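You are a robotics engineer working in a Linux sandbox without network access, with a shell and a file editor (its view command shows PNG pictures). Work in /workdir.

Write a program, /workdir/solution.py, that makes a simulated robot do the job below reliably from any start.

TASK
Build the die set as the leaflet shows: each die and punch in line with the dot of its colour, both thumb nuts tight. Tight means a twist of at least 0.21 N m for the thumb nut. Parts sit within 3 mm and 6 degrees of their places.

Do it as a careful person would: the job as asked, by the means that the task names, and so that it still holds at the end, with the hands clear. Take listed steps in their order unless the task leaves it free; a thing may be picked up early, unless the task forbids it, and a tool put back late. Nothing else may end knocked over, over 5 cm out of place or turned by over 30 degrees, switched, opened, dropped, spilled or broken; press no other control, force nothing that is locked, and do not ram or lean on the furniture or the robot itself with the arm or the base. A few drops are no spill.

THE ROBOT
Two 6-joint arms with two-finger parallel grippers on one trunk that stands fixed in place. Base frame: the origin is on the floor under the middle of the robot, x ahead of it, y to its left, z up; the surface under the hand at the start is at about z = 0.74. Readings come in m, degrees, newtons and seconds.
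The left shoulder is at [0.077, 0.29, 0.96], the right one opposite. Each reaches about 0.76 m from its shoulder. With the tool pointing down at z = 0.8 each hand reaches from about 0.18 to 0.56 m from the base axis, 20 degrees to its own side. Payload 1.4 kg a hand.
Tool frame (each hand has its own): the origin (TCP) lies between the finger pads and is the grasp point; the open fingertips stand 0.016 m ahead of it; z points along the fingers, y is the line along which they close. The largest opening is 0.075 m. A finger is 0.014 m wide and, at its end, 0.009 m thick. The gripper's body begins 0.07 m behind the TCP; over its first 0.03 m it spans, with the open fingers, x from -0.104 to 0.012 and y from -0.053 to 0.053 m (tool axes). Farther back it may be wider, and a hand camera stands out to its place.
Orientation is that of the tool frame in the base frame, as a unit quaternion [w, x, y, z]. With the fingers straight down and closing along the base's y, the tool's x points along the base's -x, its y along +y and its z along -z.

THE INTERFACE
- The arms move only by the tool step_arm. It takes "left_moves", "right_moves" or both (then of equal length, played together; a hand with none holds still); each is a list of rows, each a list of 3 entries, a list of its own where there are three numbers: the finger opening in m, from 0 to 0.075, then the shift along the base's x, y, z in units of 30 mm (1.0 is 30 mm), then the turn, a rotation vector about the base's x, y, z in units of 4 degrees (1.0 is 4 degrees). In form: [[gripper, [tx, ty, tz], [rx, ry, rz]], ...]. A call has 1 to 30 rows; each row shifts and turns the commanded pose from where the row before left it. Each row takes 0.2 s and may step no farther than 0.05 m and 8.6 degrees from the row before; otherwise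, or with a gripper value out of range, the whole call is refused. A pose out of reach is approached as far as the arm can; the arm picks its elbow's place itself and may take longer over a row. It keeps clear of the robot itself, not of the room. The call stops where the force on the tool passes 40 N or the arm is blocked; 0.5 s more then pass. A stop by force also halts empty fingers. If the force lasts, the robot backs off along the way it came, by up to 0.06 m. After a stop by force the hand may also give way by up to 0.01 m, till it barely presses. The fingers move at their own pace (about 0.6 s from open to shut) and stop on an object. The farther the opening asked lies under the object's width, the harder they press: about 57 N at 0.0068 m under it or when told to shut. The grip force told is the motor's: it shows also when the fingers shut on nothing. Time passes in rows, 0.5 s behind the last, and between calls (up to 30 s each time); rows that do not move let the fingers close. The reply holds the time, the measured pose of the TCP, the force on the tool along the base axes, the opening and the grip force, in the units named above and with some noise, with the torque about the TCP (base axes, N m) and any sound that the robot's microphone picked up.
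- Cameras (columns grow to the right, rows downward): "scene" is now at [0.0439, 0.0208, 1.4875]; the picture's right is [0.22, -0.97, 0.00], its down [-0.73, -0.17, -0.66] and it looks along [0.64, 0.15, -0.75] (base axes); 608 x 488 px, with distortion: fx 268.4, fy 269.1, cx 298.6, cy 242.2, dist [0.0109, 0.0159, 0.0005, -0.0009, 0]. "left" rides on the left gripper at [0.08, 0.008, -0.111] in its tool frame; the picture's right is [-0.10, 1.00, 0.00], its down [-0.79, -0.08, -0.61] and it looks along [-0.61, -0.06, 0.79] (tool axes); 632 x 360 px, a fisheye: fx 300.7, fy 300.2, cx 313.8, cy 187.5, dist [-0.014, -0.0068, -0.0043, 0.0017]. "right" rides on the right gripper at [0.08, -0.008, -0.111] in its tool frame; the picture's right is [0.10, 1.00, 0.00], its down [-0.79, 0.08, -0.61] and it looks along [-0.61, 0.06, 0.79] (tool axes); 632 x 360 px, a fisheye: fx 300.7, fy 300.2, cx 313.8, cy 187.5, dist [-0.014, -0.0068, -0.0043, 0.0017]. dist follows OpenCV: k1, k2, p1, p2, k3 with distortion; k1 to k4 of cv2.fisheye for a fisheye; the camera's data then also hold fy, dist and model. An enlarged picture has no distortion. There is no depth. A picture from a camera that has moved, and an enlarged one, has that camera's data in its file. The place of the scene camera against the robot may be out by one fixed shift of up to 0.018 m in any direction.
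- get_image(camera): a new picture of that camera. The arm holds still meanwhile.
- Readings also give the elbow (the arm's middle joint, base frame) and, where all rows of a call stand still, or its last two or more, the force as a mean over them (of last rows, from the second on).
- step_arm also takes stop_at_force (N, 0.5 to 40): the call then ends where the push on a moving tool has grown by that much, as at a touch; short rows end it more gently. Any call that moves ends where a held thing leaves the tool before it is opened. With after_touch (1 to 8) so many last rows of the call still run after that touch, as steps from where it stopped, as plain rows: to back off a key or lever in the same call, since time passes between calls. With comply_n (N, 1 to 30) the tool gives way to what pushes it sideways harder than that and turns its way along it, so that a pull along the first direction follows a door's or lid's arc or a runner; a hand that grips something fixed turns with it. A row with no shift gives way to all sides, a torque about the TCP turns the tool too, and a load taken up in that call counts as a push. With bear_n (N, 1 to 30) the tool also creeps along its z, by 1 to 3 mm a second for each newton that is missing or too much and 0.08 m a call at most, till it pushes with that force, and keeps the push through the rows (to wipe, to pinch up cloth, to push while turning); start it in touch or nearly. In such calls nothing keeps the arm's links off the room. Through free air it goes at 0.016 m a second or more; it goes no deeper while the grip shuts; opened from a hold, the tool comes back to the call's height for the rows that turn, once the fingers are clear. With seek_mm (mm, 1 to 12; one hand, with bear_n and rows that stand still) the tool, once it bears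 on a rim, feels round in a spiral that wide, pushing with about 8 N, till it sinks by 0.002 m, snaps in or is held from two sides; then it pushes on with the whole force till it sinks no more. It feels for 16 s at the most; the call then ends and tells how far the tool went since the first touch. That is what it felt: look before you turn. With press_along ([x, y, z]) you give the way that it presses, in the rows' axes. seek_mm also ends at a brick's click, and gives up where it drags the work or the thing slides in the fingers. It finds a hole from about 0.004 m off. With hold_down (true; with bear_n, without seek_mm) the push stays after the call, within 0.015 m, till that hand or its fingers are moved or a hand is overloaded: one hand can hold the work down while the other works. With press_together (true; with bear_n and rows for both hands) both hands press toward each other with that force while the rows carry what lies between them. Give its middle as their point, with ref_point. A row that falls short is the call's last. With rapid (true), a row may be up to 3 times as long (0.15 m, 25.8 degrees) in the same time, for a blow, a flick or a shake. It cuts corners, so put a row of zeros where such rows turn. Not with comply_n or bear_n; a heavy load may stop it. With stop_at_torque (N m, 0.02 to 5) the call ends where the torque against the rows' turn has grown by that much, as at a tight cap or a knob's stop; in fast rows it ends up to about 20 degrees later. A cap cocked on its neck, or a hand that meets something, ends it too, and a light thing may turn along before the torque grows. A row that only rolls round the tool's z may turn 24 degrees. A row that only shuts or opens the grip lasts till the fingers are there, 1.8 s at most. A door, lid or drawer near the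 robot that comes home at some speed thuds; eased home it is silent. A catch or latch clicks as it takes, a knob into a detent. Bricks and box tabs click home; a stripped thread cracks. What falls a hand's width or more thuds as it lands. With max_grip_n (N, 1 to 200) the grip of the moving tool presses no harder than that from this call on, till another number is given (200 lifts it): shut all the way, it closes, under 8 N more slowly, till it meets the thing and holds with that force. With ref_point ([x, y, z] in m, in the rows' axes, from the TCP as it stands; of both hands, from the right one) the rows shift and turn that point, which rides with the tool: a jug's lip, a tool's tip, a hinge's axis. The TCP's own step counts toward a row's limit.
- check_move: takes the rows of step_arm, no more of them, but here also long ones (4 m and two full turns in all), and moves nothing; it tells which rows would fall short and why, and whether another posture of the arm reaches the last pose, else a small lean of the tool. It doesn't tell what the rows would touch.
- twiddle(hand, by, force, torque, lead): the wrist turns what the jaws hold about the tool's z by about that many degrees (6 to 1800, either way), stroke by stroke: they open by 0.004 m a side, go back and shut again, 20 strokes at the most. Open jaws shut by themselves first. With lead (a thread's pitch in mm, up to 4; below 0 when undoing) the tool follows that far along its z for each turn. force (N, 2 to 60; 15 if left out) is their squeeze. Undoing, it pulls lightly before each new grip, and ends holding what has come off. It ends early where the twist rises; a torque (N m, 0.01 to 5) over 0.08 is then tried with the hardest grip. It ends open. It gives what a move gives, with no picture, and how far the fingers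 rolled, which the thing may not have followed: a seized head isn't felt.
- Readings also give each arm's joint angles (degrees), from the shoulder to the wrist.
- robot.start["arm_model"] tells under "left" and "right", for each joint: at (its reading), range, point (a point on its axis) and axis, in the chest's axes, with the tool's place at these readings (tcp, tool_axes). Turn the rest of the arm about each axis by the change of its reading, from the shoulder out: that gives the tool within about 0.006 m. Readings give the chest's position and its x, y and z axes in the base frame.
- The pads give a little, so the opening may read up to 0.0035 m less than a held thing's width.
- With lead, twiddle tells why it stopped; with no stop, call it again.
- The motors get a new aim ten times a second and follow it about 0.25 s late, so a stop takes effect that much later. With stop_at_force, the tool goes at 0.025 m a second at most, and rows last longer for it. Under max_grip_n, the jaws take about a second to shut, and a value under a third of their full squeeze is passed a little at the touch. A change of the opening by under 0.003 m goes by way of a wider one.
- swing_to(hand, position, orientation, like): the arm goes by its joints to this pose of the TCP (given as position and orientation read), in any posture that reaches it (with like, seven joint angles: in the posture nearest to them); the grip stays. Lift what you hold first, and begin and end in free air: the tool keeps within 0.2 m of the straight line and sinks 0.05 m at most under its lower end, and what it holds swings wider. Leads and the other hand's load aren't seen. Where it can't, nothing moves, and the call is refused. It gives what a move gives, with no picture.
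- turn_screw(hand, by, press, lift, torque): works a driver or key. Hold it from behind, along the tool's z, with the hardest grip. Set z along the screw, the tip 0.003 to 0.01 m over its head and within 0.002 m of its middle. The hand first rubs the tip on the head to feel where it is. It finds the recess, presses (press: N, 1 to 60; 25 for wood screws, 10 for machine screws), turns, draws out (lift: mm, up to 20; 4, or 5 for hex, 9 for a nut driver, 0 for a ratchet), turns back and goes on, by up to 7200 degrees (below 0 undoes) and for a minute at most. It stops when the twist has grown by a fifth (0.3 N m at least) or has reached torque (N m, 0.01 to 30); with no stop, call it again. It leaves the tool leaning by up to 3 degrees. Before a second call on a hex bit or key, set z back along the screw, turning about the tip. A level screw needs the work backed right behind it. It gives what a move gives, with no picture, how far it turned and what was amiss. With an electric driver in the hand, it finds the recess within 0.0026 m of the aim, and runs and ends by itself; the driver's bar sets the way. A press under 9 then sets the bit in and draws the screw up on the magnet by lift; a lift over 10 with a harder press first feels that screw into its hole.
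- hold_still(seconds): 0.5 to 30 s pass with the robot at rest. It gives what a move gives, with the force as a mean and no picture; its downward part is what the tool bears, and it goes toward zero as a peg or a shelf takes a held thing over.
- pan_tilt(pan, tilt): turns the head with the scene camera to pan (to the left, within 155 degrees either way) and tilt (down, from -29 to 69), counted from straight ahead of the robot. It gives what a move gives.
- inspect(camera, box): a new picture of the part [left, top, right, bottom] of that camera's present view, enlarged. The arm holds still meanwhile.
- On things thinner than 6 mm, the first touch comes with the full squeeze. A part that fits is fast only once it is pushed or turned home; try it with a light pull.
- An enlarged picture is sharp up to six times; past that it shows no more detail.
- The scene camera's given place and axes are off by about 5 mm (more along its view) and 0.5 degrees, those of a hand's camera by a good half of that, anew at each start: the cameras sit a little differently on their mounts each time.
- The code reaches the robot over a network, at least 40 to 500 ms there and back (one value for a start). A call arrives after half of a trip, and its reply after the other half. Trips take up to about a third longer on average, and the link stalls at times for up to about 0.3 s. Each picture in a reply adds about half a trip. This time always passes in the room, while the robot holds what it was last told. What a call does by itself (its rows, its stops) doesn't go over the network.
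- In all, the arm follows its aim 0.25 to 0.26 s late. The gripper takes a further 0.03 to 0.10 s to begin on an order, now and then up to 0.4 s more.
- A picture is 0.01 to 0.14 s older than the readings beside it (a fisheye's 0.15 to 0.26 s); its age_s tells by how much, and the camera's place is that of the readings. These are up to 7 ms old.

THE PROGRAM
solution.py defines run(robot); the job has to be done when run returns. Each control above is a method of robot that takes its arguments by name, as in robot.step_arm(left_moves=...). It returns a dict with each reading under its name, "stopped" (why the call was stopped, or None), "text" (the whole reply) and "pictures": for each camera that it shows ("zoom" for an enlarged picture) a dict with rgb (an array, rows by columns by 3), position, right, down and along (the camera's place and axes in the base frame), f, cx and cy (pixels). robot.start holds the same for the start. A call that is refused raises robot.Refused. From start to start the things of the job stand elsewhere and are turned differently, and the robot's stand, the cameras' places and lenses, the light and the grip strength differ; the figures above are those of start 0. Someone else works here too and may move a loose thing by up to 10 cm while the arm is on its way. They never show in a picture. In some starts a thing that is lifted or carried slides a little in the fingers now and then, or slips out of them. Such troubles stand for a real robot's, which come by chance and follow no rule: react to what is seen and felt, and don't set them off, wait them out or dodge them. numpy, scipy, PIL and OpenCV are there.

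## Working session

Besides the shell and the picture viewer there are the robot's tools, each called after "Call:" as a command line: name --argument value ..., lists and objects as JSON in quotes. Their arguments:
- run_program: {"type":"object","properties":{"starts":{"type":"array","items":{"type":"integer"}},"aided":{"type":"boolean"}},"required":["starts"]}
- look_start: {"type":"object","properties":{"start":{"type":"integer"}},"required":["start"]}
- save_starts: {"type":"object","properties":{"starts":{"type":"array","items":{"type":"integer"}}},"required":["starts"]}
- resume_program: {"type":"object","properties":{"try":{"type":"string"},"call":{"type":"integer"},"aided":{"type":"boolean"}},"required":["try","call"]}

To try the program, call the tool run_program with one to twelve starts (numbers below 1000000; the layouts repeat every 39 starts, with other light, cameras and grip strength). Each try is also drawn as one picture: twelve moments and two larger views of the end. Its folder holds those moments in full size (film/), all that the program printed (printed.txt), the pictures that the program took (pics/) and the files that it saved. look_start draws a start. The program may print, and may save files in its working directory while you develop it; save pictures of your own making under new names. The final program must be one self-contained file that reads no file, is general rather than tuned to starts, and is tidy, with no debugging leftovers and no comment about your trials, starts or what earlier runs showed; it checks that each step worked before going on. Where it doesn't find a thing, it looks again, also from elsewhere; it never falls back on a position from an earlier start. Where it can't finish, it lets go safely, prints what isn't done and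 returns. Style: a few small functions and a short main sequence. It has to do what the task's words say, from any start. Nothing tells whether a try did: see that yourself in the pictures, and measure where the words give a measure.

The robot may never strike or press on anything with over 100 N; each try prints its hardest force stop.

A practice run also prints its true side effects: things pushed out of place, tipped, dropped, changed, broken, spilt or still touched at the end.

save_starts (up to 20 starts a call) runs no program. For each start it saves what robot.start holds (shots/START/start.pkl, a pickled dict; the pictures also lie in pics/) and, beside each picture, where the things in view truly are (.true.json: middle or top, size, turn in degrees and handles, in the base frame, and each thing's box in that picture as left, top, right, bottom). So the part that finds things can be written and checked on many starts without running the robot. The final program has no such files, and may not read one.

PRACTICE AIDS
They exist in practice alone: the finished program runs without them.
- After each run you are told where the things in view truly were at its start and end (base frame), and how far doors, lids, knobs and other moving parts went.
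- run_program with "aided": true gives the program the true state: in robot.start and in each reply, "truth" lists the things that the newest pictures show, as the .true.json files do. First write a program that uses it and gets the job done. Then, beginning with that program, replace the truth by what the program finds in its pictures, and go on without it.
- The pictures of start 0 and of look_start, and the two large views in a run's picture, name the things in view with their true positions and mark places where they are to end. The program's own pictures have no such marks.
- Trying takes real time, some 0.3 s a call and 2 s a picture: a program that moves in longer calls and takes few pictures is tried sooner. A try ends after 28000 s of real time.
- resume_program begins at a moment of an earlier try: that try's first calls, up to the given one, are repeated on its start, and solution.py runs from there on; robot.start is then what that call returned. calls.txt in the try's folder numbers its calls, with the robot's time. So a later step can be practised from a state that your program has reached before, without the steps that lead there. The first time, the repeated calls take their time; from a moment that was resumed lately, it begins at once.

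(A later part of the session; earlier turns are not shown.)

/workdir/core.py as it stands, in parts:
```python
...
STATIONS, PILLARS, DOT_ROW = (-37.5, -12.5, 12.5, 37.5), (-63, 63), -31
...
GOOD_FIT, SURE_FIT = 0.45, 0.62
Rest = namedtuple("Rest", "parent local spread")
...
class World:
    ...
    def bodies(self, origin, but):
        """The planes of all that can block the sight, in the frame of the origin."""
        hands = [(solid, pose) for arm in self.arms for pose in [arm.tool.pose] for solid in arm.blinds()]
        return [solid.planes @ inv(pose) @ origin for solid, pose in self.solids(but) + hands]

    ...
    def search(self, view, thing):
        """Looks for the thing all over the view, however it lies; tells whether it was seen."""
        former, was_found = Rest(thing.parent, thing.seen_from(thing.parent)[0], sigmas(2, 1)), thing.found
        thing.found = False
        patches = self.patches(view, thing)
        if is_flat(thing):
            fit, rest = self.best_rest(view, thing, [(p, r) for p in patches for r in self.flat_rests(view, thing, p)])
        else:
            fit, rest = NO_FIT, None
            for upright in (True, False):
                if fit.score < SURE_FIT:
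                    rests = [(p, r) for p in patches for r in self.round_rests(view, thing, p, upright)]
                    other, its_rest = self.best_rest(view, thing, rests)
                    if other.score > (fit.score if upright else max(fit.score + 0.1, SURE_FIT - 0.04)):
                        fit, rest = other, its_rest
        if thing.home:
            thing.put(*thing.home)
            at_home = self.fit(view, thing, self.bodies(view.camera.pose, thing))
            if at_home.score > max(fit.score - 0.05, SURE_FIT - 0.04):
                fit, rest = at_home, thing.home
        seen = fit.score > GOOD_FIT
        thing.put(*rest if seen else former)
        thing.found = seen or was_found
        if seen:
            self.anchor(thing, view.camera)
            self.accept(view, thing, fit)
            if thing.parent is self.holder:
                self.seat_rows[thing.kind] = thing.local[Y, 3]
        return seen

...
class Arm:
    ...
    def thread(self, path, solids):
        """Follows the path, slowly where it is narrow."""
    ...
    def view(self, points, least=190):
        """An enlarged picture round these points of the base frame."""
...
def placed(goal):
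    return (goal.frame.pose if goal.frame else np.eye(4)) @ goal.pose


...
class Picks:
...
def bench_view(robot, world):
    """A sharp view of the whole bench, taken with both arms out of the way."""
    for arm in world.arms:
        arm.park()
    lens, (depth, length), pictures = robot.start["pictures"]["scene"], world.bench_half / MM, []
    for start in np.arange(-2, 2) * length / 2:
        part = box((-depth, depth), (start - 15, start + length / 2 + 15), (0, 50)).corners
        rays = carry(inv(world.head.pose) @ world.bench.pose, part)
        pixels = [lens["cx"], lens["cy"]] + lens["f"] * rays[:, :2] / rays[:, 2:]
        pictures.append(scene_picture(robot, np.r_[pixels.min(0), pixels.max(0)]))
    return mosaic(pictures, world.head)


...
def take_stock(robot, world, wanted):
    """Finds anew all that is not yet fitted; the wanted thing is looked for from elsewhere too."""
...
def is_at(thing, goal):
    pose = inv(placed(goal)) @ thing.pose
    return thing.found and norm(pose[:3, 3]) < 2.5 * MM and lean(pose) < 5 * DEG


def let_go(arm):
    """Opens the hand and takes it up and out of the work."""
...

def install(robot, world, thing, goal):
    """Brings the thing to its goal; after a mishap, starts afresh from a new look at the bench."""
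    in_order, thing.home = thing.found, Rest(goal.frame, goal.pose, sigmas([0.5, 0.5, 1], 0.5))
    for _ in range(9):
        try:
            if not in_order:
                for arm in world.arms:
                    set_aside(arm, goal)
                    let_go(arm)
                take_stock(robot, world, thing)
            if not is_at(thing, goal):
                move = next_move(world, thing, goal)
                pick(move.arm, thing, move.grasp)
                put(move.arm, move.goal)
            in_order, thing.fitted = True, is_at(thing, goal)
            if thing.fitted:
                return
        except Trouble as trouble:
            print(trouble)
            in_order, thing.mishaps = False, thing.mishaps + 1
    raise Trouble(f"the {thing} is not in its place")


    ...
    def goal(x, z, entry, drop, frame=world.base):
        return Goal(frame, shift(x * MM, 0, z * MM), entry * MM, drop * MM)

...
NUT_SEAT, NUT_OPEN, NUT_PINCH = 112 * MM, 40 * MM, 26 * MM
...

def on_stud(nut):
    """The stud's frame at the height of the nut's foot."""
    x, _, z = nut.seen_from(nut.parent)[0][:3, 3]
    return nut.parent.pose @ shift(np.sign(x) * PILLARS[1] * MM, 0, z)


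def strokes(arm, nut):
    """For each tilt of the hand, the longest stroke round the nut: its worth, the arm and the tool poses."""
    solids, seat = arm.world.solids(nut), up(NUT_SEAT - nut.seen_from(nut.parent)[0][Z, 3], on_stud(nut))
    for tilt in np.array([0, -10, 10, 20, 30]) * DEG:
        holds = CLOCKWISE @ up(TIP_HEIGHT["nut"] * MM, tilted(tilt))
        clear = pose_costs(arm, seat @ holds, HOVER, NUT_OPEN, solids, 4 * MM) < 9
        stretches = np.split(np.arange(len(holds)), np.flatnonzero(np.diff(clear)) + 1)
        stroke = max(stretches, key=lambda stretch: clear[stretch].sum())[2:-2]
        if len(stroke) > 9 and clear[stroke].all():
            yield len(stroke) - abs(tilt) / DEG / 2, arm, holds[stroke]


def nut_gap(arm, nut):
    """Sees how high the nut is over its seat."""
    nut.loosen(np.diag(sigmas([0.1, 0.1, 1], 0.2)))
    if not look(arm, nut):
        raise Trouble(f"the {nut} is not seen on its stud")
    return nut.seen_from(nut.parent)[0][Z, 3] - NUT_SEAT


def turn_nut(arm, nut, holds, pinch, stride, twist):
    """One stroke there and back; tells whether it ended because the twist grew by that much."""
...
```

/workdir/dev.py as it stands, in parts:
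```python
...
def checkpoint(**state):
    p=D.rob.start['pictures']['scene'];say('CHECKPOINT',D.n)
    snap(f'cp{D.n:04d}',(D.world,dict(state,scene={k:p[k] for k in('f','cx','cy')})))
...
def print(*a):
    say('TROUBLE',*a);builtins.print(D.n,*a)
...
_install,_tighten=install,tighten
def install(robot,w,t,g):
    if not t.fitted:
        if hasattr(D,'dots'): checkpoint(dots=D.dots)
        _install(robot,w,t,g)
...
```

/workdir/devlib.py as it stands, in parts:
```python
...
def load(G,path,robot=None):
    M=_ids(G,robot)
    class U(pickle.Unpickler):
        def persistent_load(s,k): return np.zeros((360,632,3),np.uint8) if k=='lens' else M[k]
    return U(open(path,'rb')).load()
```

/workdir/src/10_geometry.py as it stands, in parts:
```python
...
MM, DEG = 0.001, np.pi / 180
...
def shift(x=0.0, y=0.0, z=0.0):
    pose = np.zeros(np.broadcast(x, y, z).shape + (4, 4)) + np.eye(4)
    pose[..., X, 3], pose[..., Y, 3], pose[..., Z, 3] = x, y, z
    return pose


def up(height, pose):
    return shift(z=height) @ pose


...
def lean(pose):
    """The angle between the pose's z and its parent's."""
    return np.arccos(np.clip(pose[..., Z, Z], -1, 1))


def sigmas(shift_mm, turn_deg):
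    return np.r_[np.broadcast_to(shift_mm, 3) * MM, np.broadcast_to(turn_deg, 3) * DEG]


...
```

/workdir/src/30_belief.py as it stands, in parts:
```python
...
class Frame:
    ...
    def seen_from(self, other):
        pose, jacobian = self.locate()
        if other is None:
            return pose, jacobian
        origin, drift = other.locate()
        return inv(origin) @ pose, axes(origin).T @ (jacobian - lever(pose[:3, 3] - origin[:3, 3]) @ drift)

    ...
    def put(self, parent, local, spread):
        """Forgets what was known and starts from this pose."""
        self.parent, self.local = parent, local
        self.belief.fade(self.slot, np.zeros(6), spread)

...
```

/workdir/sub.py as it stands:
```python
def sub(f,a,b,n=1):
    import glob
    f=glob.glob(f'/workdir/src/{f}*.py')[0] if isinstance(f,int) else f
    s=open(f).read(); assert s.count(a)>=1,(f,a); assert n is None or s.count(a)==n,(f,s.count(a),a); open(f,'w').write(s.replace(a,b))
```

```bash
cd /workdir && cat dv.py && cat dev.py x7.py && cat src/30_belief.py | sed -n 1,147p
```

```text
from core import *
import pickle,time,glob,sys
np.set_printoptions(precision=3,suppress=True,linewidth=200)
def dots(im,uv,col,r=8):
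    for u in uv:
        if np.all(np.abs(u)<1e4): cv2.circle(im,tuple(np.round(u*16).astype(int)),r,col,-1,cv2.LINE_AA,4)
def overlay(world,view,things=None,im=None,scale=1):
    if im is None: im=cv2.resize(view.rgb[...,::-1],None,fx=scale,fy=scale,interpolation=cv2.INTER_CUBIC)
    for t in things or world.things():
        F=Fitter(view,t.shape,t.paint,t.seen_from(view.camera)[0],np.zeros((6,6)),world.bodies(view.camera.pose,t))
        if len(F.points): dots(im,(F.linearise(np.zeros(6))[0]+.5)*scale-.5,(0,0,255) if t.paint not in('red','orange') else (255,255,0))
    return im
def offsets(world,view,t,span=3):
    """per edge: mean offset in mm (outward for rings) and held share, at the believed pose"""
    T=t.seen_from(view.camera)[0];F=Fitter(view,t.shape,t.paint,T,np.zeros((6,6)),world.bodies(view.camera.pose,t))
    if len(F.points)<5: return {}
    P,_,N=t.shape.outline(inv(T)[:3,3]);N=N[F.visible(T,P)]
    px,n,J=F.linearise(np.zeros(6));tg,s=view.edges_near(px,n,span);o=((tg-px)*n).sum(1)
    out=np.cross(F.tangents,[0,0,1.]);flank=norm(out,axis=1)<.5;out[flank]=F.points[flank]*[1,1,0]
    for k in np.unique(N):
        m=N==k
        if np.ptp(F.tangents[m],axis=0).max()<1e-6 and not flank[m][0]: out[m]*=np.sign(out[m][0]@F.points[m][0])
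    out/=norm(out,axis=1,keepdims=True)+1e-9;g=(J[:,:3]*(out@T[:3,:3].T)).sum(1)/1000
    return {int(k):(np.median((o/g)[(N==k)&(s>3)]),((N==k)&(s>3)).sum()/(N==k).sum(),np.median(np.abs(o/g-np.median((o/g)[(N==k)&(s>3)]))[(N==k)&(s>3)])) for k in np.unique(N) if ((N==k)&(s>3)).sum()>2}
def survey_log(run):
    L=pickle.load(open(run+'/log.pkl','rb'))
    Zs=[r['pictures']['zoom'] for n,k,r in L if n=='inspect' and k['camera']=='scene']
    p=[r['pictures']['scene'] for n,k,r in L if n=='get_image'][0]
    K=np.array([[p['f'],0,p['cx']],[0,p['fy'],p['cy']],[0,0,1]]);K2=K.copy();K2[1,1]=p['f']
    w=World();w.head.put(None,camera_pose(p),sigmas(10,.5))
    v0=View(cv2.undistort(p['rgb'],K,np.array(p['dist']),None,K2),p['f'],(p['cx'],p['cy']),w.head);w.set_bench(v0)
    v=mosaic(Zs,w.head);w.find_leaflet(v)
    return w,v,v0,L
exec(open('/workdir/devlib.py').read())
import core as _core
def rundir(r): return sorted(glob.glob(f'/workdir/runs/{r}*'),key=len)[0]
def at(run,n):
    """world, arm and view just before the picture of call n was used"""
    d=rundir(run);w,name,f,c=load(vars(_core),f'{d}/snap/{n:04d}.pkl');arm=[a for a in w.arms if a.name==name][0]
    p=picfile(run,n)
    for a in w.arms: vars(a.tool).setdefault('load',NO_LOAD)
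    for t in w.kit: vars(t).setdefault('home',None)
    return w,arm,View(cv2.imread(p)[...,::-1].copy(),f,c,arm.camera)
def calls(run):
    f=open(rundir(run)+'/calls.pkl','rb');L=[]
    while True:
        try: L.append(pickle.load(f))
        except EOFError: return L
def sheet(run,ns,out='tmp/a.png',cols=3,size=500,raw=False,after=True):
    ims=[]
    for n in ns:
        w,arm,v=at(run,n)
        if after and not raw:
            for t in sorted(w.things(),key=lambda t:t is not arm.held): w.observe(v,t)
        im=v.rgb[...,::-1].copy() if raw else overlay(w,v)
        im=cv2.resize(im,(size,size),interpolation=cv2.INTER_AREA)[::-1,::-1].copy();cv2.putText(im,str(n),(5,20),0,.6,(255,255,255),2);ims.append(im)
    while len(ims)%cols: ims.append(0*ims[0])
    cv2.imwrite(out,np.vstack([np.hstack(ims[i:i+cols]) for i in range(0,len(ims),cols)]))
def picfile(run,n):
    ns=[c[0] for c in calls(run) if c[1]=='inspect'];P=sorted(glob.glob(rundir(run)+'/pics/*_zoom.png'),key=lambda p:int(p.split('/')[-1].split('_')[0]))
    return P[ns.index(n)+len(P)-len(ns)] if len(P)>=len(ns) else P[ns.index(n)]
class _R:
    def __init__(s,st): s.start=st
def true_world(s):
    import os
    f=f'/workdir/tmp/w{s}.pkl'
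    if os.path.exists(f): return load(vars(_core),f)
    w,v,v0,L=survey_log(f'/workdir/runs/008_start{s}');T=L[0][2]['truth']
    for t in w.kit: w.search(v,t)
    w.find_rack(v);w.arms=[Arm(_R(L[0][2]),w,h) for h in SIDES]
    for t in w.kit:
        m=[0,0,t.shape.height/2];c=carry(t.pose,np.array([m]))[0]
        M=[np.array(a['centre']) for a in T if a['name']==str(t) or t.kind=='base' and 'base' in a['name']]
        if M:
            e=min(M,key=lambda e:norm(e-c))
            if norm(e-c)<.04:
                for k in(X,Y): t.pin(None,[m],k,e[k],.001)
    for a in w.arms: a.robot=None;a.lens=None
    dump(vars(_core),w,f);return w
def nearest(w,arm,k=3):
    S=w.solids(arm.held);names={id(so):f'{x}#{i}' for x in w.things() for i,so in enumerate(x.shape.solids)};names.update({id(so):n for so,n in zip(FURNITURE+[STAND],['top','wall','sill','stand'])})
    R=[(arm.room(arm.tool.q[None],[x])[0]/MM,names[id(x[0])]) for x in S];return [(round(a,1),b) for a,b in sorted(R)[:k]]
exec(open('/workdir/devlib.py').read())
np.set_printoptions(precision=1,suppress=True,linewidth=220)
G=globals();D=type('D',(),dict(n=0,t=0,world=None,log=open('dev.log','w',buffering=1),depth=0,rob=None,last=None,truth={},cpu=0))
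os.makedirs('snap',exist_ok=True)
import builtins
def say(*a): builtins.print(f'{D.n:4d} {D.t:6.1f}'+' '*D.depth,*a,file=D.log)
class Rec:
    def __init__(s,robot): s.robot=robot;s.start=robot.start;s.Refused=robot.Refused
    def __getattr__(s,n):
        def f(**k):
            r=getattr(s.robot,n)(**k);D.n+=1;D.t=r.get('t',D.t)
            for a in r.get('truth',()): D.truth.setdefault(a['name'],{})[D.n]=D.truth.get(a['name'],{}).get(D.n,[])+[a]
            if 'left_position' in r: D.last=r
            if r.get('stopped') or 'sound' in r['text'].lower() or 'heard' in r['text'].lower(): say('!!',n,r['stopped'],[l for l in r['text'].split('\n') if not l.startswith(('left','right','chest','head','t:'))])
            with open('calls.pkl','ab') as fh: pickle.dump((D.n,n,k,{a:b for a,b in r.items() if a!='pictures'}),fh)
            return r
        return f
def snap(name,obj): dump(G,obj,f'snap/{name}.pkl',D.rob,[('lens',a.lens['rgb']) for a in D.world.arms])
def wrap(owner,name,before=None,after=None):
    f=G[name] if owner is None else getattr(owner,name)
    def g(*a,**k):
        c=before(*a,**k) if before else None;D.depth+=1
        try: r=f(*a,**k)
        finally: D.depth-=1
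        if after: after(c,r,*a,**k)
        return r
    G.__setitem__(name,g) if owner is None else setattr(owner,name,g)
def tw(t): return np.r_[t[:3]/MM,t[3:]/DEG]
def _view(c,v,arm,*a,**k): snap(f'{D.n:04d}',(D.world,arm.name,v.focal,v.centre))
wrap(Arm,'view',after=_view)
def _fit(c,f,w,view,thing,bodies=None,**k):
    if bodies is None and (f.pose is not None): D.fits.append(f'{f.score:.2f}')
D.fits=[]
wrap(World,'fit',after=_fit)
def _ob0(w,view,thing,*a,**k): D.fits=[];return thing.seen_from(view.camera.parent)[0]
def _ob(c,r,w,view,thing,*a,**k):
    if not D.fits: return
    p=thing.seen_from(view.camera.parent)[0];s=''
    if view.camera.parent: s=f'sd{np.sqrt(np.diag(thing.doubt(view.camera.parent)))[:3]/MM}'
    say('see' if r else 'MISS',thing,'/'.join(D.fits),'d',tw(gap(p,c)),s,f'f{view.focal:.0f}')
wrap(World,'observe',_ob0,_ob)
wrap(World,'search',after=lambda c,r,w,v,t:say('search',t,r,t.pose[:3,3]/MM,f'L{lean(t.pose)/DEG:.0f}',t.parent))
def _sl(c,r,arm,pose,*a,**k): say('slide',f'{norm(c)/MM:.1f}','miss',tw(gap(pose,arm.tool.pose)),'F',D.last[arm.name+'_force'])
wrap(Arm,'slide',lambda arm,pose,*a,**k:gap(pose,arm.tool.pose)[:3],_sl)
wrap(Arm,'travel',after=lambda c,r,arm,q:say('travel',arm.name,q/DEG,'miss',(q-arm.tool.q)/DEG))
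wrap(Arm,'grip',after=lambda c,r,arm,o:say('grip',f'{o/MM:.1f} -> {arm.width/MM:.1f}',D.last[arm.name+'_gripper_force']))
wrap(Arm,'see_fingers',after=lambda c,r,arm:say('fingers',r,tw(arm.world.belief.mean[arm.camera.slot])))
def _pk(arm,t,g): say('PICK',t,arm.name,f'tilt {np.degrees(np.arcsin(-g[2,0])):.0f} roll {np.degrees(np.arcsin(g[2,1])):.0f}',g[:3,3]/MM)
wrap(None,'pick',_pk,lambda c,r,arm,t,g:say('hold',tw(gap(t.seen_from(arm.tool)[0],inv(g)))))
wrap(None,'put',lambda arm,g:(say('PUT',arm.held,g.frame,g.pose[:3,3]/MM),arm.held)[1],lambda t,r,arm,g:say('result',t,(inv(placed(g))@t.pose)[:3,3]/MM,f'L{lean(inv(placed(g))@t.pose)/DEG:.1f}'))
wrap(None,'next_move',lambda *a,**k:_time.process_time(),lambda c,r,*a,**k:say(f'plan cost {r.cost:.1f} {_time.process_time()-c:.1f}s'))
wrap(None,'plan_release',after=lambda c,r,arm,g:say(f'release {r[1]/MM:.1f}'))
wrap(None,'look_at_work',after=lambda c,r,arm,g:say('over',(inv(placed(g)@turn(Z,heading(inv(placed(g))@arm.held.pose)*0))@arm.held.pose)[:3,3]/MM,f'entry {g.entry/MM:.0f} L{lean(inv(placed(g))@arm.held.pose)/DEG:.1f}'))
def begin(robot):
    """a fresh world, or the one saved at the moment named in /workdir/resume.txt"""
    rob=D.rob=Rec(robot)
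    if robot.start.get('t',0)>0:
        run,n=[l.split() for l in open('/workdir/resume.txt') if l.split()[0].split('start')[1]==os.getcwd().split('start')[-1]][0];D.n=int(n)
        D.world,state=load(G,f'/workdir/runs/{run}/snap/cp{int(n):04d}.pkl',rob)
        for a in D.world.arms: vars(a.tool).setdefault('load',NO_LOAD)
        rob.start=dict(robot.start,pictures={'scene':dict(rgb=np.zeros((488,608,3),np.uint8),**state.pop('scene'))},)
        return rob,D.world,state
    D.world=World();D.world.arms=[Arm(rob,D.world,h) for h in SIDES]
    return rob,D.world,None
def checkpoint(**state):
    p=D.rob.start['pictures']['scene'];say('CHECKPOINT',D.n)
    snap(f'cp{D.n:04d}',(D.world,dict(state,scene={k:p[k] for k in('f','cx','cy')})))
def guarded(f):
    def run(robot):
        try: f(robot)
        except Exception as e:
            say(traceback.format_exc());builtins.print('EXC',D.n,repr(e)[:200])
        builtins.print('cpu',round(_time.process_time()))
    return run
def print(*a):
    say('TROUBLE',*a);builtins.print(D.n,*a)
def job(robot,upto=99):
    rob,w,st=begin(robot)
    if st is None:
        dots=survey(rob,w);say(dots)
        for arm in w.arms[::-1]: get_bearings(arm)
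        st=dict(dots=dots)
    D.dots=st['dots']
    for t in w.kit: vars(t).setdefault('tight',False);vars(t).setdefault('home',None)
    try: assemble(rob,w,D.dots)
    except Trouble as e: print('STOP',e)
    checkpoint(dots=D.dots);stand_clear(w)
    builtins.print('undone',[str(t) for t in w.kit[2:] if not t.fitted],[t.tight for t in w.parts('nut')])
    return rob,w
_install,_tighten=install,tighten
def install(robot,w,t,g):
    if not t.fitted:
        if hasattr(D,'dots'): checkpoint(dots=D.dots)
        _install(robot,w,t,g)
def tighten(robot,w,t,to_the_end=True):
    if not t.tight and (to_the_end or t.seen_from(t.parent)[0][Z,3]>114*MM):
        if hasattr(D,'dots'): checkpoint(dots=D.dots)
        _tighten(robot,w,t,to_the_end)
def _sw(c,r,arm,poses,stride,free=True,**k):
    if k: say('sweep',len(poses),k,r,'J6',D.last[arm.name+'_joint angles'][-1],'F',D.last[arm.name+'_force'],'T',D.last[arm.name+'_wrist_torque'],D.last[arm.name+'_gripper_force'])
wrap(Arm,'sweep',after=_sw)
wrap(None,'turn_nut',after=lambda c,r,arm,nut,h,p,*a:say('NUT',arm.name,len(h)*5,f'z {nut.seen_from(nut.parent)[0][Z,3]/MM:.1f}',r))
def _ez(c,r,arm,p,s):
    if c[1:-1].min(initial=1)<5*MM and c.min()<min(c[0],c[-1])-.5*MM or r[0] is not p: say(f'leeway {c.min()/MM:.1f} room {r[1].min()/MM:.1f} ends {c[0]/MM:.1f} {c[-1]/MM:.1f} bent',np.abs(r[0]-p).max(0)/DEG)
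wrap(Arm,'eased',lambda arm,p,s:arm.room(p,s),_ez)
@guarded
def run(robot):
    job(robot)

# ---------------------------------------------------------------- what is believed, and how surely

class Belief:
    """A Kalman filter over the errors of all frames."""
    SIZE = 220

    def __init__(self):
        self.mean, self.cov, self.used = np.zeros(self.SIZE), np.zeros((self.SIZE, self.SIZE)), 0

    def add(self, spread, mean=0.0):
        slot = slice(self.used, self.used + len(spread))
        self.used += len(spread)
        self.mean[slot], self.cov[slot, slot] = mean, np.diag(np.square(spread))
        return slot

    def fade(self, slot, keep, spread):
        """Keeps a share of some errors, and adds new doubt to them."""
        self.mean[slot] *= keep
        self.cov[slot] *= np.reshape(keep, (-1, 1))
        self.cov[:, slot] *= keep
        self.cov[slot, slot] += np.diag(np.square(spread))

    def learn(self, jacobian, information, pull):
        """Takes in a measurement of jacobian @ error, given in information form."""
        cross = self.cov @ jacobian.T
        gain = cross @ inv(np.eye(len(pull)) + information @ jacobian @ cross)
        self.mean += gain @ pull
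        self.cov -= gain @ information @ cross.T
        self.cov = (self.cov + self.cov.T) / 2


class Frame:
    """An uncertain pose that rides on another one, or stands in the robot's base frame."""

    def __init__(self, belief, parent=None, local=np.eye(4), spread=np.zeros(6)):
        self.belief, self.parent, self.local, self.slot = belief, parent, local, belief.add(spread)

    def locate(self):
        """The pose in the base frame, and how it depends on the errors."""
        above, jacobian = self.parent.locate() if self.parent else (np.eye(4), np.zeros((6, Belief.SIZE)))
        pose = above @ nudge(self.local, self.belief.mean[self.slot])
        jacobian = lever(pose[:3, 3] - above[:3, 3]) @ jacobian
        jacobian[:, self.slot] += axes(above)
        return pose, jacobian

    @property
    def pose(self):
        return self.locate()[0]

    def seen_from(self, other):
        pose, jacobian = self.locate()
        if other is None:
            return pose, jacobian
        origin, drift = other.locate()
        return inv(origin) @ pose, axes(origin).T @ (jacobian - lever(pose[:3, 3] - origin[:3, 3]) @ drift)

    def doubt(self, other):
        """The covariance of the pose as seen from the other frame."""
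        jacobian = self.seen_from(other)[1]
        return jacobian @ self.belief.cov @ jacobian.T

    def put(self, parent, local, spread):
        """Forgets what was known and starts from this pose."""
        self.parent, self.local = parent, local
        self.belief.fade(self.slot, np.zeros(6), spread)

    def slack(self, spread, pivot=np.zeros(3)):
        """Twists, as columns, by which the frame may have moved about a point in its parent's frame."""
        return lever(self.seen_from(self.parent)[0][:3, 3] - pivot) * spread

    def loosen(self, slack):
        self.belief.cov[self.slot, self.slot] += slack @ slack.T

    def hand_to(self, parent):
        """Lets the frame ride on another parent from now on, keeping what is known."""
        self.local, jacobian = self.seen_from(parent)
        self.parent, change = parent, np.eye(Belief.SIZE)
        change[self.slot] = jacobian
        self.belief.mean[self.slot] = 0
        self.belief.cov = change @ self.belief.cov @ change.T

    def pin(self, other, points, axis, value, spread):
        """Takes in that these points of the frame have that coordinate in the other frame."""
        pose, jacobian = self.seen_from(other)
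        places = carry(pose, np.array(points, float))
        rows = np.array([lever(place - pose[:3, 3])[axis] for place in places]) @ jacobian
        self.belief.learn(rows, np.eye(len(rows)) / spread ** 2, (value - places[:, axis]) / spread ** 2)


class Thing(Frame):
    def __init__(self, belief, kind, paint=None):
        super().__init__(belief)
        self.kind, self.paint, self.shape = kind, paint, SHAPES[kind]
        self.found, self.fitted, self.tight, self.mishaps, self.home = False, False, False, 0, None

    def __str__(self):
        return f"{self.paint} {self.kind}"


NO_LOAD = (0.0, np.zeros(3))


class Tool(Frame):
    """A hand's true TCP: the joints as read, plus their offsets, play, sag and a wandering rest."""
    WANDER = 0.13 * DEG

    def __init__(self, belief, side, q):
        super().__init__(belief, spread=sigmas(3, 0.6))
        self.side, self.q, self.way, self.load = side, q, np.zeros(6), NO_LOAD
        self.offset = belief.add(np.full(6, 2.0 * DEG))
        self.play = belief.add(np.full(6, 0.12 * DEG), -0.2 * DEG)
        self.sag = belief.add(np.array([0, 0.1, 0.1, 0.2, 0.2, 0.2]) * DEG, np.array([0, 0, 0, 0.25, 0, 0]) * DEG)
        self.wander = belief.add(np.full(6, self.WANDER))

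    def moved(self, q):
        step = q - self.q
        self.q, self.way = q, np.clip(self.way + step / (0.25 * DEG), -1, 1)
        keep = np.exp(-(np.abs(step) + 0.3 * np.abs(step).max()) / 0.35)
        self.belief.fade(self.wander, keep, self.WANDER * np.sqrt(1 - keep ** 2))

    def torques(self, q):
        frames = links(self.side, q)
        return gravity_torques(self.side, frames) + load_torques(self.side, frames, *self.load)

    def locate(self, q=None, way=None):
        q, way = (self.q, self.way) if q is None else (q, way)
        terms = ((self.offset, 1), (self.wander, 1), (self.play, way), (self.sag, self.torques(q)))
        frames = links(self.side, q + sum(self.belief.mean[slot] * by for slot, by in terms))
        root = shift(*SHOULDER * [1, self.side, 1])
        pose = nudge(root, self.belief.mean[self.slot]) @ inv(root) @ frames[-1]
        jacobian, twists = np.zeros((6, Belief.SIZE)), joint_twists(self.side, frames)
        jacobian[:, self.slot] = lever(pose[:3, 3] - root[:3, 3])
        for slot, by in terms:
            jacobian[:, slot] = twists * by
        return pose, jacobian

    def rough_joints(self, poses):
        """About what the joints read with the tool truly at these poses."""
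        root, mean = shift(*SHOULDER * [1, self.side, 1]), self.belief.mean
        return joints_for(self.side, root @ inv(nudge(root, mean[self.slot])) @ poses) - mean[self.offset]

    def exact_joints(self, pose, way):
        """What the joints read with the tool truly at the pose, when they came there that way."""
        aim = self.rough_joints(pose)
        return 2 * aim - self.rough_joints(self.locate(aim, way)[0])
```

```bash
cd /workdir && ls shots | tr '\n' ' '; ls shots/14 shots/14/pics; python -c "
import json
d=json.load(open('shots/16/pics/000_scene.true.json'))
print(type(d))
for t in (d if isinstance(d,list) else d.get('things',d)): print(str(t)[:230])
" | head -30
```

```text
0 1 10 11 12 13 14 15 16 17 18 19 2 3 4 5 6 7 8 9 shots/14:
pics
start.pkl

shots/14/pics:
000_left.json
000_left.png
000_left.true.json
000_right.json
000_right.png
000_right.true.json
000_scene.json
000_scene.png
000_scene.true.json
<class 'dict'>
{'name': 'die set base', 'centre': [0.461, 0.288, 0.804], 'size': [0.17, 0.08, 0.128], 'yaw': -91.0, 'tilt': 0, 'foot_top_z': [0.74, 0.868], 'box': [184, 172, 253, 218]}
{'name': 'green die', 'centre': [0.383, -0.051, 0.752], 'size': [0.019, 0.019, 0.024], 'yaw': -70.0, 'tilt': 0, 'foot_top_z': [0.74, 0.764], 'box': [333, 233, 340, 242]}
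{'name': 'green punch', 'centre': [0.499, 0.023, 0.777], 'size': [0.015, 0.015, 0.061], 'yaw': -82.0, 'tilt': 0, 'foot_top_z': [0.747, 0.808], 'box': [311, 187, 317, 193]}
{'name': 'red die', 'centre': [0.449, 0.056, 0.798], 'size': [0.019, 0.019, 0.024], 'yaw': -82.0, 'tilt': 0, 'foot_top_z': [0.786, 0.81], 'box': [296, 199, 303, 208]}
{'name': 'red punch', 'centre': [0.51, -0.056, 0.777], 'size': [0.015, 0.015, 0.061], 'yaw': -82.0, 'tilt': 0, 'foot_top_z': [0.747, 0.808], 'box': [340, 186, 347, 192]}
{'name': 'yellow die', 'centre': [0.466, -0.062, 0.798], 'size': [0.019, 0.019, 0.024], 'yaw': -82.0, 'tilt': 0, 'foot_top_z': [0.786, 0.81], 'box': [341, 199, 348, 207]}
{'name': 'yellow punch', 'centre': [0.493, 0.063, 0.777], 'size': [0.015, 0.015, 0.061], 'yaw': -82.0, 'tilt': 0, 'foot_top_z': [0.747, 0.808], 'box': [297, 187, 303, 193]}
{'name': 'blue die', 'centre': [0.521, -0.191, 0.752], 'size': [0.019, 0.019, 0.024], 'yaw': -62.0, 'tilt': 0, 'foot_top_z': [0.74, 0.764], 'box': [384, 196, 392, 205]}
{'name': 'blue punch', 'centre': [0.504, -0.016, 0.777], 'size': [0.015, 0.015, 0.061], 'yaw': -82.0, 'tilt': 0, 'foot_top_z': [0.747, 0.808], 'box': [326, 186, 331, 192]}
{'name': 'black stripper plate', 'centre': [0.562, 0.575, 0.756], 'size': [0.16, 0.042, 0.008], 'yaw': -89.0, 'tilt': 0, 'foot_top_z': [0.752, 0.76], 'box': [107, 155, 141, 169]}
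{'name': 'silver punch plate', 'centre': [0.638, 0.576, 0.757], 'size': [0.16, 0.042, 0.01], 'yaw': -89.0, 'tilt': 0, 'foot_top_z': [0.752, 0.762], 'box': [116, 136, 149, 150]}
{'name': 'orange top plate', 'centre': [0.481, 0.619, 0.758], 'size': [0.16, 0.042, 0.012], 'yaw': -99.0, 'tilt': 0, 'foot_top_z': [0.752, 0.764], 'box': [82, 170, 135, 193]}
{'name': 'bronze spacer', 'centre': [0.374, 0.16, 0.748], 'size': [0.022, 0.022, 0.016], 'yaw': -46.0, 'tilt': 0, 'foot_top_z': [0.74, 0.756], 'box': [255, 229, 263, 238]}
{'name': 'purple spring', 'centre': [0.504, -0.147, 0.756], 'size': [0.022, 0.022, 0.032], 'yaw': -109.0, 'tilt': 0, 'foot_top_z': [0.74, 0.772], 'box': [368, 197, 378, 210]}
{'name': 'bronze spacer', 'centre': [0.465, -0.221, 0.748], 'size': [0.022, 0.022, 0.016], 'yaw': 65.0, 'tilt': 0, 'foot_top_z': [0.74, 0.756], 'box': [393, 215, 403, 225]}
{'name': 'purple spring', 'centre': [0.627, -0.16, 0.756], 'size': [0.022, 0.022, 0.032], 'yaw': -44.0, 'tilt': 0, 'foot_top_z': [0.74, 0.772], 'box': [372, 163, 383, 176]}
```

```bash
cd /workdir && cat > tmp/p.py <<'E'
from sub import sub
sub(30,"self.mishaps, self.home = False","self.mishaps, self.goal = False")
sub(50,'''        if thing.home:
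            thing.put(*thing.home)
            at_home = self.fit(view, thing, self.bodies(view.camera.pose, thing))
            if at_home.score > max(fit.score - 0.05, SURE_FIT - 0.04):
                fit, rest = at_home, thing.home
''','''        if thing.goal:
            home = Rest(thing.goal.frame, thing.goal.pose, sigmas([0.5, 0.5, 2], 0.5))
            thing.put(*home)
            at_home = self.fit(view, thing, self.bodies(view.camera.pose, thing))
            if at_home.score > max(fit.score - 0.05, SURE_FIT - 0.04):
                fit, rest = at_home, home
''')
sub(80,'''    pose = inv(placed(goal)) @ thing.pose
    return thing.found and norm(pose[:3, 3]) < 2.5 * MM and lean(pose) < 5 * DEG
''','''    """Whether the thing is at its goal; a nut may be lower on its thread."""
    pose = inv(placed(goal)) @ thing.pose
    if thing.kind == "nut":
        pose[Z, 3] = max(pose[Z, 3], 0)
    return thing.found and norm(pose[:3, 3]) < 2.5 * MM and lean(pose) < 5 * DEG
''')
sub(80,'''def install(robot, world, thing, goal):''','''def install(robot, world, thing, goal, in_order=True):''')
sub(80,'''    in_order, thing.home = thing.found, Rest(goal.frame, goal.pose, sigmas([0.5, 0.5, 1], 0.5))
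    for _ in range(9):
        try:
            if not in_order:
''','''    thing.goal, thing.fitted = goal, False
    for _ in range(9):
        try:
            if not (in_order and thing.found):
''')
sub(85,'''def on_stud(nut):
    """The stud's frame at the height of the nut's foot."""
    x, _, z = nut.seen_from(nut.parent)[0][:3, 3]
    return nut.parent.pose @ shift(np.sign(x) * PILLARS[1] * MM, 0, z)
''','''def over_seat(nut):
    return nut.seen_from(nut.goal.frame)[0][Z, 3] - NUT_SEAT


def on_stud(nut):
    """The stud's frame at the height of the nut's foot."""
    return nut.goal.frame.pose @ shift(nut.goal.pose[X, 3], 0, NUT_SEAT + over_seat(nut))
''')
sub(85,"up(NUT_SEAT - nut.seen_from(nut.parent)[0][Z, 3], on_stud(nut))","up(-over_seat(nut), on_stud(nut))")
sub(85,"    return nut.seen_from(nut.parent)[0][Z, 3] - NUT_SEAT\n\n\ndef turn_nut","    return over_seat(nut)\n\n\ndef turn_nut")
sub(85,'''        for arm in world.arms:
            let_go(arm)
        take_stock(robot, world, nut)
''','''        install(robot, world, nut, nut.goal, in_order=False)
''')
sub('dev.py',"vars(t).setdefault('home',None)","vars(t).setdefault('goal',None)")
sub('dv.py',"vars(t).setdefault('home',None)","vars(t).setdefault('goal',None)")
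sub('dev.py','''def install(robot,w,t,g):
    if not t.fitted:
        if hasattr(D,'dots'): checkpoint(dots=D.dots)
        _install(robot,w,t,g)''','''def install(robot,w,t,g,**k):
    t.goal=g
    if not t.fitted or k:
        if hasattr(D,'dots') and not k: checkpoint(dots=D.dots)
        _install(robot,w,t,g,**k)''')
sub('dev.py',"t.seen_from(t.parent)[0][Z,3]>114*MM","over_seat(t)>2*MM")
sub('dev.py',"f'z {nut.seen_from(nut.parent)[0][Z,3]/MM:.1f}'","f'gap {over_seat(nut)/MM:.1f}'")
E
python tmp/p.py; python build.py; cat devlib.py; python -c "
import json
d=json.load(open('shots/16/pics/000_scene.true.json'))
print(d.keys())
for t in d['things'][16:]: print(str(t)[:260])
"; cat src/10_geometry.py | sed -n 60,172p
```

```text
import pickle,io,os,time as _time,traceback,sys
def _ids(G,robot):
    M={'robot':robot,'STAND':G['STAND']}
    M.update({'S'+k:v for k,v in G['SHAPES'].items()})
    M.update({'C'+k:v for k,v in G.items() if isinstance(v,type) and v.__module__==G['World'].__module__})
    return M
def dump(G,obj,path,robot=None,extra=()):
    M={id(v):k for k,v in _ids(G,robot).items() if v is not None};M.update({id(v):k for k,v in extra})
    class P(pickle.Pickler):
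        def persistent_id(s,o): return M.get(id(o))
    with open(path,'wb') as f: P(f).dump(obj)
def load(G,path,robot=None):
    M=_ids(G,robot)
    class U(pickle.Unpickler):
        def persistent_load(s,k): return np.zeros((360,632,3),np.uint8) if k=='lens' else M[k]
    return U(open(path,'rb')).load()
dict_keys(['time_s', 'things'])
    pose[:3, :3] = rotation.as_matrix()
    return pose


def nudge(pose, twist):
    """The pose shifted by twist[:3] and turned about its own origin by twist[3:]."""
    moved = shift(*(pose[:3, 3] + twist[:3]))
    moved[:3, :3] = cv2.Rodrigues(np.asarray(twist[3:], float))[0] @ pose[:3, :3]
    return moved


def gap(goal, pose):
    """The twist that nudges the pose to the goal."""
    spin = Rotation.from_matrix(goal[:3, :3] @ pose[:3, :3].T).as_rotvec()
    return np.r_[goal[:3, 3] - pose[:3, 3], spin]


def carry(pose, points):
    return points @ np.swapaxes(pose[..., :3, :3], -1, -2) + pose[..., None, :3, 3]


def lever(arm):
    """Maps a body's twist about one point to its twist about the point that far from it."""
    matrix = np.eye(6)
    matrix[:3, 3:] = [[0, arm[2], -arm[1]], [-arm[2], 0, arm[0]], [arm[1], -arm[0], 0]]
    return matrix


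def axes(pose):
    """Maps a twist in the pose's own axes to its parent's axes."""
    matrix = np.zeros((6, 6))
    matrix[:3, :3] = matrix[3:, 3:] = pose[:3, :3]
    return matrix


def heading(pose):
    return np.arctan2(pose[..., Y, X], pose[..., X, X])


def lean(pose):
    """The angle between the pose's z and its parent's."""
    return np.arccos(np.clip(pose[..., Z, Z], -1, 1))


def sigmas(shift_mm, turn_deg):
    return np.r_[np.broadcast_to(shift_mm, 3) * MM, np.broadcast_to(turn_deg, 3) * DEG]


# ---------------------------------------------------------------- kinematics

SIDES = {"left": 1, "right": -1}
# The elbow is kept bent: a straight arm follows badly and misjudges forces.
JOINT_RANGE = np.array([[-148, 173], [-88, 118], [29, 175], [-88, 88], [2, 178], [-118, 118]]) * DEG
SHOULDER, SHOULDER_OUT = np.array([0.06, 0.3, 0.96]), 0.02
UPPER_ARM, FOREARM, FOREARM_BEND, WRIST = 0.264, 0.2522, 13.761 * DEG, 0.074
FLANGE_TO_TCP = shift(0.044, 0, 0.1663)


def links(side, q):
    """The frames of the six joints and of the tool."""
    q = np.moveaxis(q, -1, 0)
    frames = [shift(*SHOULDER * [1, side, 1]) @ turn(Z, -side * q[0])]
    for step in (shift(x=SHOULDER_OUT) @ turn(Y, q[1]),
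                 shift(z=UPPER_ARM) @ turn(Y, q[2] - FOREARM_BEND),
                 shift(z=FOREARM) @ turn(Y, q[3] + FOREARM_BEND),
                 shift(z=WRIST) @ turn(X, side * (np.pi / 2 - q[4])),
                 turn(Z, -side * q[5]),
                 FLANGE_TO_TCP):
        frames.append(frames[-1] @ step)
    return frames


def joint_twists(side, frames):
    """The tool's twist for each joint's turning, as columns."""
    spins = np.array([frame[:3, axis] * sign for frame, axis, sign
                      in zip(frames, (Z, Y, Y, Y, X, Z), (-side, 1, 1, 1, -side, -side))])
    arms = frames[-1][:3, 3] - np.array([frame[:3, 3] for frame in frames[:6]])
    return np.c_[np.cross(spins, arms), spins].T


def joints_for(side, tool, least_bend=FOREARM_BEND):
    """Joint angles for a tool pose; one that is out of reach is approached till the elbow has its least bend."""
    wrist = (tool @ inv(FLANGE_TO_TCP))[..., :3, 3] - SHOULDER * [1, side, 1]
    azimuth = np.arctan2(wrist[..., Y], wrist[..., X])
    hand = turn(Z, -azimuth) @ tool
    pitch = np.arctan2(hand[..., X, Z], hand[..., Z, Z]) % (2 * np.pi)
    out = np.hypot(wrist[..., X], wrist[..., Y]) - SHOULDER_OUT - WRIST * np.sin(pitch)
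    up = wrist[..., Z] - WRIST * np.cos(pitch)
    stretch = (out ** 2 + up ** 2 - UPPER_ARM ** 2 - FOREARM ** 2) / (2 * UPPER_ARM * FOREARM)
    elbow = np.arccos(np.clip(stretch, -1, np.cos(least_bend - FOREARM_BEND)))
    lift = np.arctan2(out, up) - np.arctan2(FOREARM * np.sin(elbow), UPPER_ARM + FOREARM * np.cos(elbow))
    q = [-side * azimuth, lift, elbow + FOREARM_BEND, pitch - lift - elbow - FOREARM_BEND,
         np.pi / 2 + side * np.arcsin(np.clip(hand[..., Y, Z], -1, 1)),
         -side * np.arctan2(hand[..., Y, X], hand[..., Y, Y])]
    return np.stack(q, -1)


def gravity_torques(side, frames):
    """Roughly what the arm's own weight does at each joint, in N m."""
    places = [frame[:3, 3] for frame in frames]
    middles = [(places[1] + places[2]) / 2, (places[2] + places[3]) / 2, (places[3] + places[4]) / 2,
               places[4], places[5] + 0.076 * frames[5][:3, Z]]
    weights = np.outer([1.4, 1.0, 0.45, 0.4, 0.9], [0, 0, -9.81])
    spins = joint_twists(side, frames)[3:].T
    return np.array([np.cross(np.array(middles) - places[j], weights)[max(j - 1, 0):].sum(0) @ spins[j]
                     for j in range(6)])


def load_torques(side, frames, weight, place):
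    """What a weight at that place in the tool's frame does at each joint."""
    force = np.array([0, 0, -weight])
    return joint_twists(side, frames).T @ np.r_[force, np.cross(frames[-1][:3, :3] @ place, force)]
```

```bash
cd /workdir && cat > tmp/pl.py <<'E'
import json,numpy as np,glob
for s in range(20):
    T={}
    for f in glob.glob(f'shots/{s}/pics/*.true.json'):
        for t in json.load(open(f))['things']: T[t['name']+str(t['centre'])]=t
    out=[];far=0
    for t in T.values():
        c=np.array(t['centre']);sh=np.array([.06,.3*np.sign(c[1])]);d=c[:2]-sh;r=np.hypot(*d)
        if 'plate' in t['name']:
            a=(t['yaw']-np.degrees(np.arctan2(d[1],d[0])))%180;a=min(a,180-a)
            out.append(f"{t['name'][:3]} {c[0]*1000:.0f},{c[1]*1000:.0f} r{r*1000:.0f} a{a:.0f}")
        elif 'base' not in t['name'] and 'holder' not in t['name']: far=max(far,r)
    print(s,' | '.join(sorted(out)),f'far {far*1000:.0f}',len(T))
E
python tmp/pl.py; ls -d runs/008_* runs/031_* | tr '\n' ' '
```

```text
0 bla 498,553 r506 a62 | ora 416,600 r466 a46 | sil 574,555 r574 a66 far 687 16
1 bla 343,644 r445 a39 | ora 267,643 r401 a31 | sil 419,644 r497 a46 far 513 16
2 bla 443,458 r414 a62 | ora 367,466 r349 a56 | sil 518,450 r482 a66 far 563 16
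3 bla 367,618 r442 a38 | ora 258,529 r303 a70 | sil 442,611 r493 a45 far 411 16
4 bla 462,600 r502 a76 | ora 305,628 r409 a19 | sil 532,630 r576 a78 far 517 16
5 bla 479,566 r496 a71 | ora 405,549 r425 a67 | sil 553,583 r568 a73 far 641 16
6 bla 349,550 r382 a60 | ora 274,535 r318 a53 | sil 423,565 r449 a65 far 521 16
7 bla 398,599 r451 a59 | ora 275,644 r406 a33 | sil 473,613 r518 a63 far 612 16
8 bla 403,497 r396 a48 | ora 341,535 r366 a44 | sil 477,481 r455 a55 far 511 16
9 bla 468,456 r437 a57 | ora 317,265 r259 a81 | sil 542,440 r502 a62 far 574 16
10 bla 470,498 r455 a85 | ora 354,282 r295 a5 | sil 541,526 r531 a86 far 508 16
11 bla 441,449 r409 a68 | ora 347,417 r310 a84 | sil 517,448 r480 a71 far 637 16
12 bla 492,469 r464 a71 | ora 398,533 r411 a38 | sil 568,472 r536 a73 far 675 16
13 bla 488,429 r447 a86 | ora 385,447 r357 a71 | sil 561,447 r522 a87 far 533 16
14 bla 454,527 r455 a74 | ora 333,425 r300 a60 | sil 528,544 r528 a76 far 482 16
15 bla 353,461 r334 a68 | ora 278,452 r266 a62 | sil 429,471 r407 a72 far 477 16
16 bla 562,575 r572 a62 | ora 481,619 r528 a44 | sil 638,576 r641 a65 far 584 16
17 bla 444,504 r435 a47 | ora 371,524 r383 a39 | sil 518,484 r494 a53 far 610 16
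18 bla 458,566 r479 a89 | ora 372,573 r415 a75 | sil 522,607 r555 a89 far 555 16
19 bla 483,447 r448 a55 | ora 410,468 r388 a48 | sil 556,426 r512 a60 far 525 16
runs/008_start0 runs/008_start10 runs/008_start11 runs/008_start12 runs/008_start13 runs/008_start16 runs/008_start18 runs/008_start2 runs/008_start3 runs/008_start5 runs/008_start7 runs/008_start9 runs/031_start0 runs/031_start1 runs/031_start11 runs/031_start16 runs/031_start2 runs/031_start4 runs/031_start6 runs/031_start8 
```

```bash
cd /workdir && python top.py 031_start16:60 2>&1 | tail -2; cat src/20_shapes.py | sed -n 60,161p
```

```text
  File "<string>", line 16, in load
FileNotFoundError: [Errno 2] No such file or directory: '/workdir/runs/031_start16/snap/0060.pkl'
        self.solids = list(solids) + [
            Solid(np.vstack([ring(d.radius, z, d.x, count=12)[0] for z in (d.foot, d.top)]) / MM) for d in drums]
        self.corners = np.vstack([solid.corners for solid in self.solids])
        self.height = self.corners[:, Z].max()
        if painted is None:
            size = np.ptp(self.solids[0].corners, axis=0)
            painted = self.solids[0].skin(size.min() / 4)
            painted = painted[painted[:, Z] > size[Z] - MM] if size[Y] > 50 * MM else painted
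        self.painted = np.random.default_rng(0).permutation(painted)[:120]

    @cached_property
    def skin(self):
        return np.vstack([solid.skin(5 * MM) for solid in self.solids])

    def outline(self, eye):
        """Points, tangents and edge numbers of the edges, with the drums' flanks as seen from the eye."""
        edges = list(self.edges)
        for profile in self.profiles:
            for before, corner, after in zip(profile, profile[1:], profile[2:]):
                points, tangents = ring(*corner)
                sight = np.c_[(np.cross(tangents, [0, 0, 1]) * (eye - points)).sum(1), eye[Z] - points[:, Z]]
                shown = np.any([sight @ [-dz, dr] > 0 for dr, dz in (corner - before, after - corner)], axis=0)
                edges.append((points[shown], tangents[shown]))
        for d in self.drums:
            x, y = eye[X] / MM - d.x, eye[Y] / MM
            for side in (-1, 1) if np.hypot(x, y) > 1.5 * d.radius else ():
                angle = np.arctan2(y, x) + side * np.arccos(d.radius / np.hypot(x, y))
                flank = d.x + d.radius * np.cos(angle), d.radius * np.sin(angle)
                edges.append(line((*flank, d.foot + 1), (*flank, d.top - 1)))
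        numbers = np.concatenate([np.full(len(points), i) for i, (points, _) in enumerate(edges)])
        return np.vstack([e[0] for e in edges]), np.vstack([e[1] for e in edges]), numbers


STATIONS, PILLARS, DOT_ROW = (-37.5, -12.5, 12.5, 37.5), (-63, 63), -31
HOLDER_SEATS = list(product((-60, -20, 20, 60), (-22, 22)))
BASE_TOP, STUD_TOP, HOLDER_TOP, RAIL_TOP = 24, 128, 58, 12


def plate(thickness, punch_holes):
    holes = [ring(7.4, thickness, x) for x in PILLARS] + [ring(r, thickness, x, count=16) for x, r in punch_holes]
    return Shape([box((-80, 80), (-21, 21), (0, thickness))],
                 edges=rim(79.6, 20.6, thickness) + rim(80, 21, 0.3) + holes)


def sleeve(height, radius):
    return Shape(drums=[Drum(radius, 0, height)], edges=[ring(7, height), ring(7, 0)],
                 profiles=[[(0, height), (10.6, height), (11, height - 0.4), (11, 0.3), (10.7, 0)]])


def leaflet_border(margin):
    """Points that lie the margin outside the leaflet's foot and its lower sides."""
    y = 211 + margin
    return np.vstack([line((-2 - margin, -y, 3), (-2 - margin, y, 3))[0]]
                     + [line((4, side, 13), (58, side, 101))[0] for side in (-y, y)])


SHAPES = {
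    "base": Shape([box((-85, 85), (-40, 40), (0, BASE_TOP))],
                  [Drum(r, foot, top, x) for x in PILLARS for r, foot, top in ((6, BASE_TOP, 107), (4, 109, STUD_TOP))],
                  rim(84.5, 39.5, BASE_TOP) + [ring(3, STUD_TOP, x, count=12) for x in PILLARS]
                  + [ring(r, BASE_TOP, x, y, 16) for x in STATIONS for r, y in ((8.4, 0), (6, DOT_ROW))]),
    "holder": Shape([box((-82, 82), (-40, 40), (0, HOLDER_TOP))],
                    edges=rim(81.6, 39.6, HOLDER_TOP) + rim(82, 40, 2)),
    "rack": Shape([box((x - 6, x + 6), (-105, 105), (0, RAIL_TOP)) for x in (-50, 50)],
                  edges=[line((x, -100, z), (x, 100, z)) for x in (-56, -44, 44, 56) for z in (0, RAIL_TOP)]),
    "leaflet": Shape([Solid([(x, y, z) for x, z in ((0, 0), (-2, 3), (154, 259), (200, 0)) for y in (-211, 211)])],
                     edges=[line((-2, -205, 3), (-2, 205, 3))]
                     + [line((-2, y, 3), (76, y, 131)) for y in (-211, 211)], painted=leaflet_border(9)),
    "die": Shape(drums=[Drum(9.5, 12, 24), Drum(7, 0, 12)], edges=[ring(5, 24, count=20)],
                 profiles=[[(0, 24), (9, 24), (9.5, 23.5), (9.5, 12.2), (7, 12)], [(7, 12), (7, 1), (6.1, 0), (0, 0)]]),
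    "punch": Shape(drums=[Drum(7.5, 51, 61), Drum(4, 0, 51)],
                   profiles=[[(0, 61), (6.45, 61), (7.5, 60), (7.5, 51.1), (4, 51)], [(4, 51), (4, 0), (0, 0)]]),
    "spacer": sleeve(16, 11),
    "spring": sleeve(32, 10.7),
    "nut": Shape(drums=[Drum(15, 6, 16), Drum(9.4, 0, 6)], edges=[ring(4.9, 16, count=16)],
                 profiles=[[(0, 16), (14, 16), (15, 15), (15, 6.5), (14, 6)], [(9.4, 6), (9.4, 0.5), (8.9, 0)]]),
    "stripper plate": plate(8, [(x, 4.8) for x in STATIONS]),
    "punch plate": plate(10, [(x, 4.8) for x in STATIONS]),
    "top plate": plate(12, []),
}


@cache
def finger(side, opening):
    """How one finger looks in the tool frame, as two solids, for an opening in mm."""
    def section(z, back, front, thickness):
        return [(x, side * (opening / 2 + y), z) for x in (back, front) for y in (0, thickness)]

    return [Solid(section(16.5, -7, 6.5, 6) + section(-12, -31, 10, 10)),
            Solid(section(-12, -31, 10, 10) + section(-32, -54, 11, 18) + section(-64, -104, 12, 27))]


FINGER_STEPS = [  # the room that a finger takes up, as blocks: x from and to, thickness, z from and to
    (-7, 7, 9, 4, 16.5), (-32, 7.5, 10, -13, 4.5), (-51, 9.5, 18, -33, -13), (-79, 9.5, 24, -42, -33),
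    (-96, 10, 26.5, -64, -42)]
PALM = Solid([(x, side * y, z) for x, y in ((10.5, 24), (4, 36), (-13, 49.5), (-77, 49.5), (-97, 28))
              for side in (-1, 1) for z in (-100, -68 if x > -90 else -74)])
SLIDE = box((-76, -12), (-49.5, 49.5), (-70, -63))
FINGER_OUTLINES = Shape([PALM], edges=[
    line(*[(x, side * (37.5 + y), z) for x, y, z in ends]) for side in (-1, 1) for ends in (
        [(4, 0, 16.6), (-5, 0, 16.6)], [(-8, 0, 14.5), (-26, 0, -6.5)], [(6.8, 2.4, 12.5), (10, 4.6, -13)])])
```

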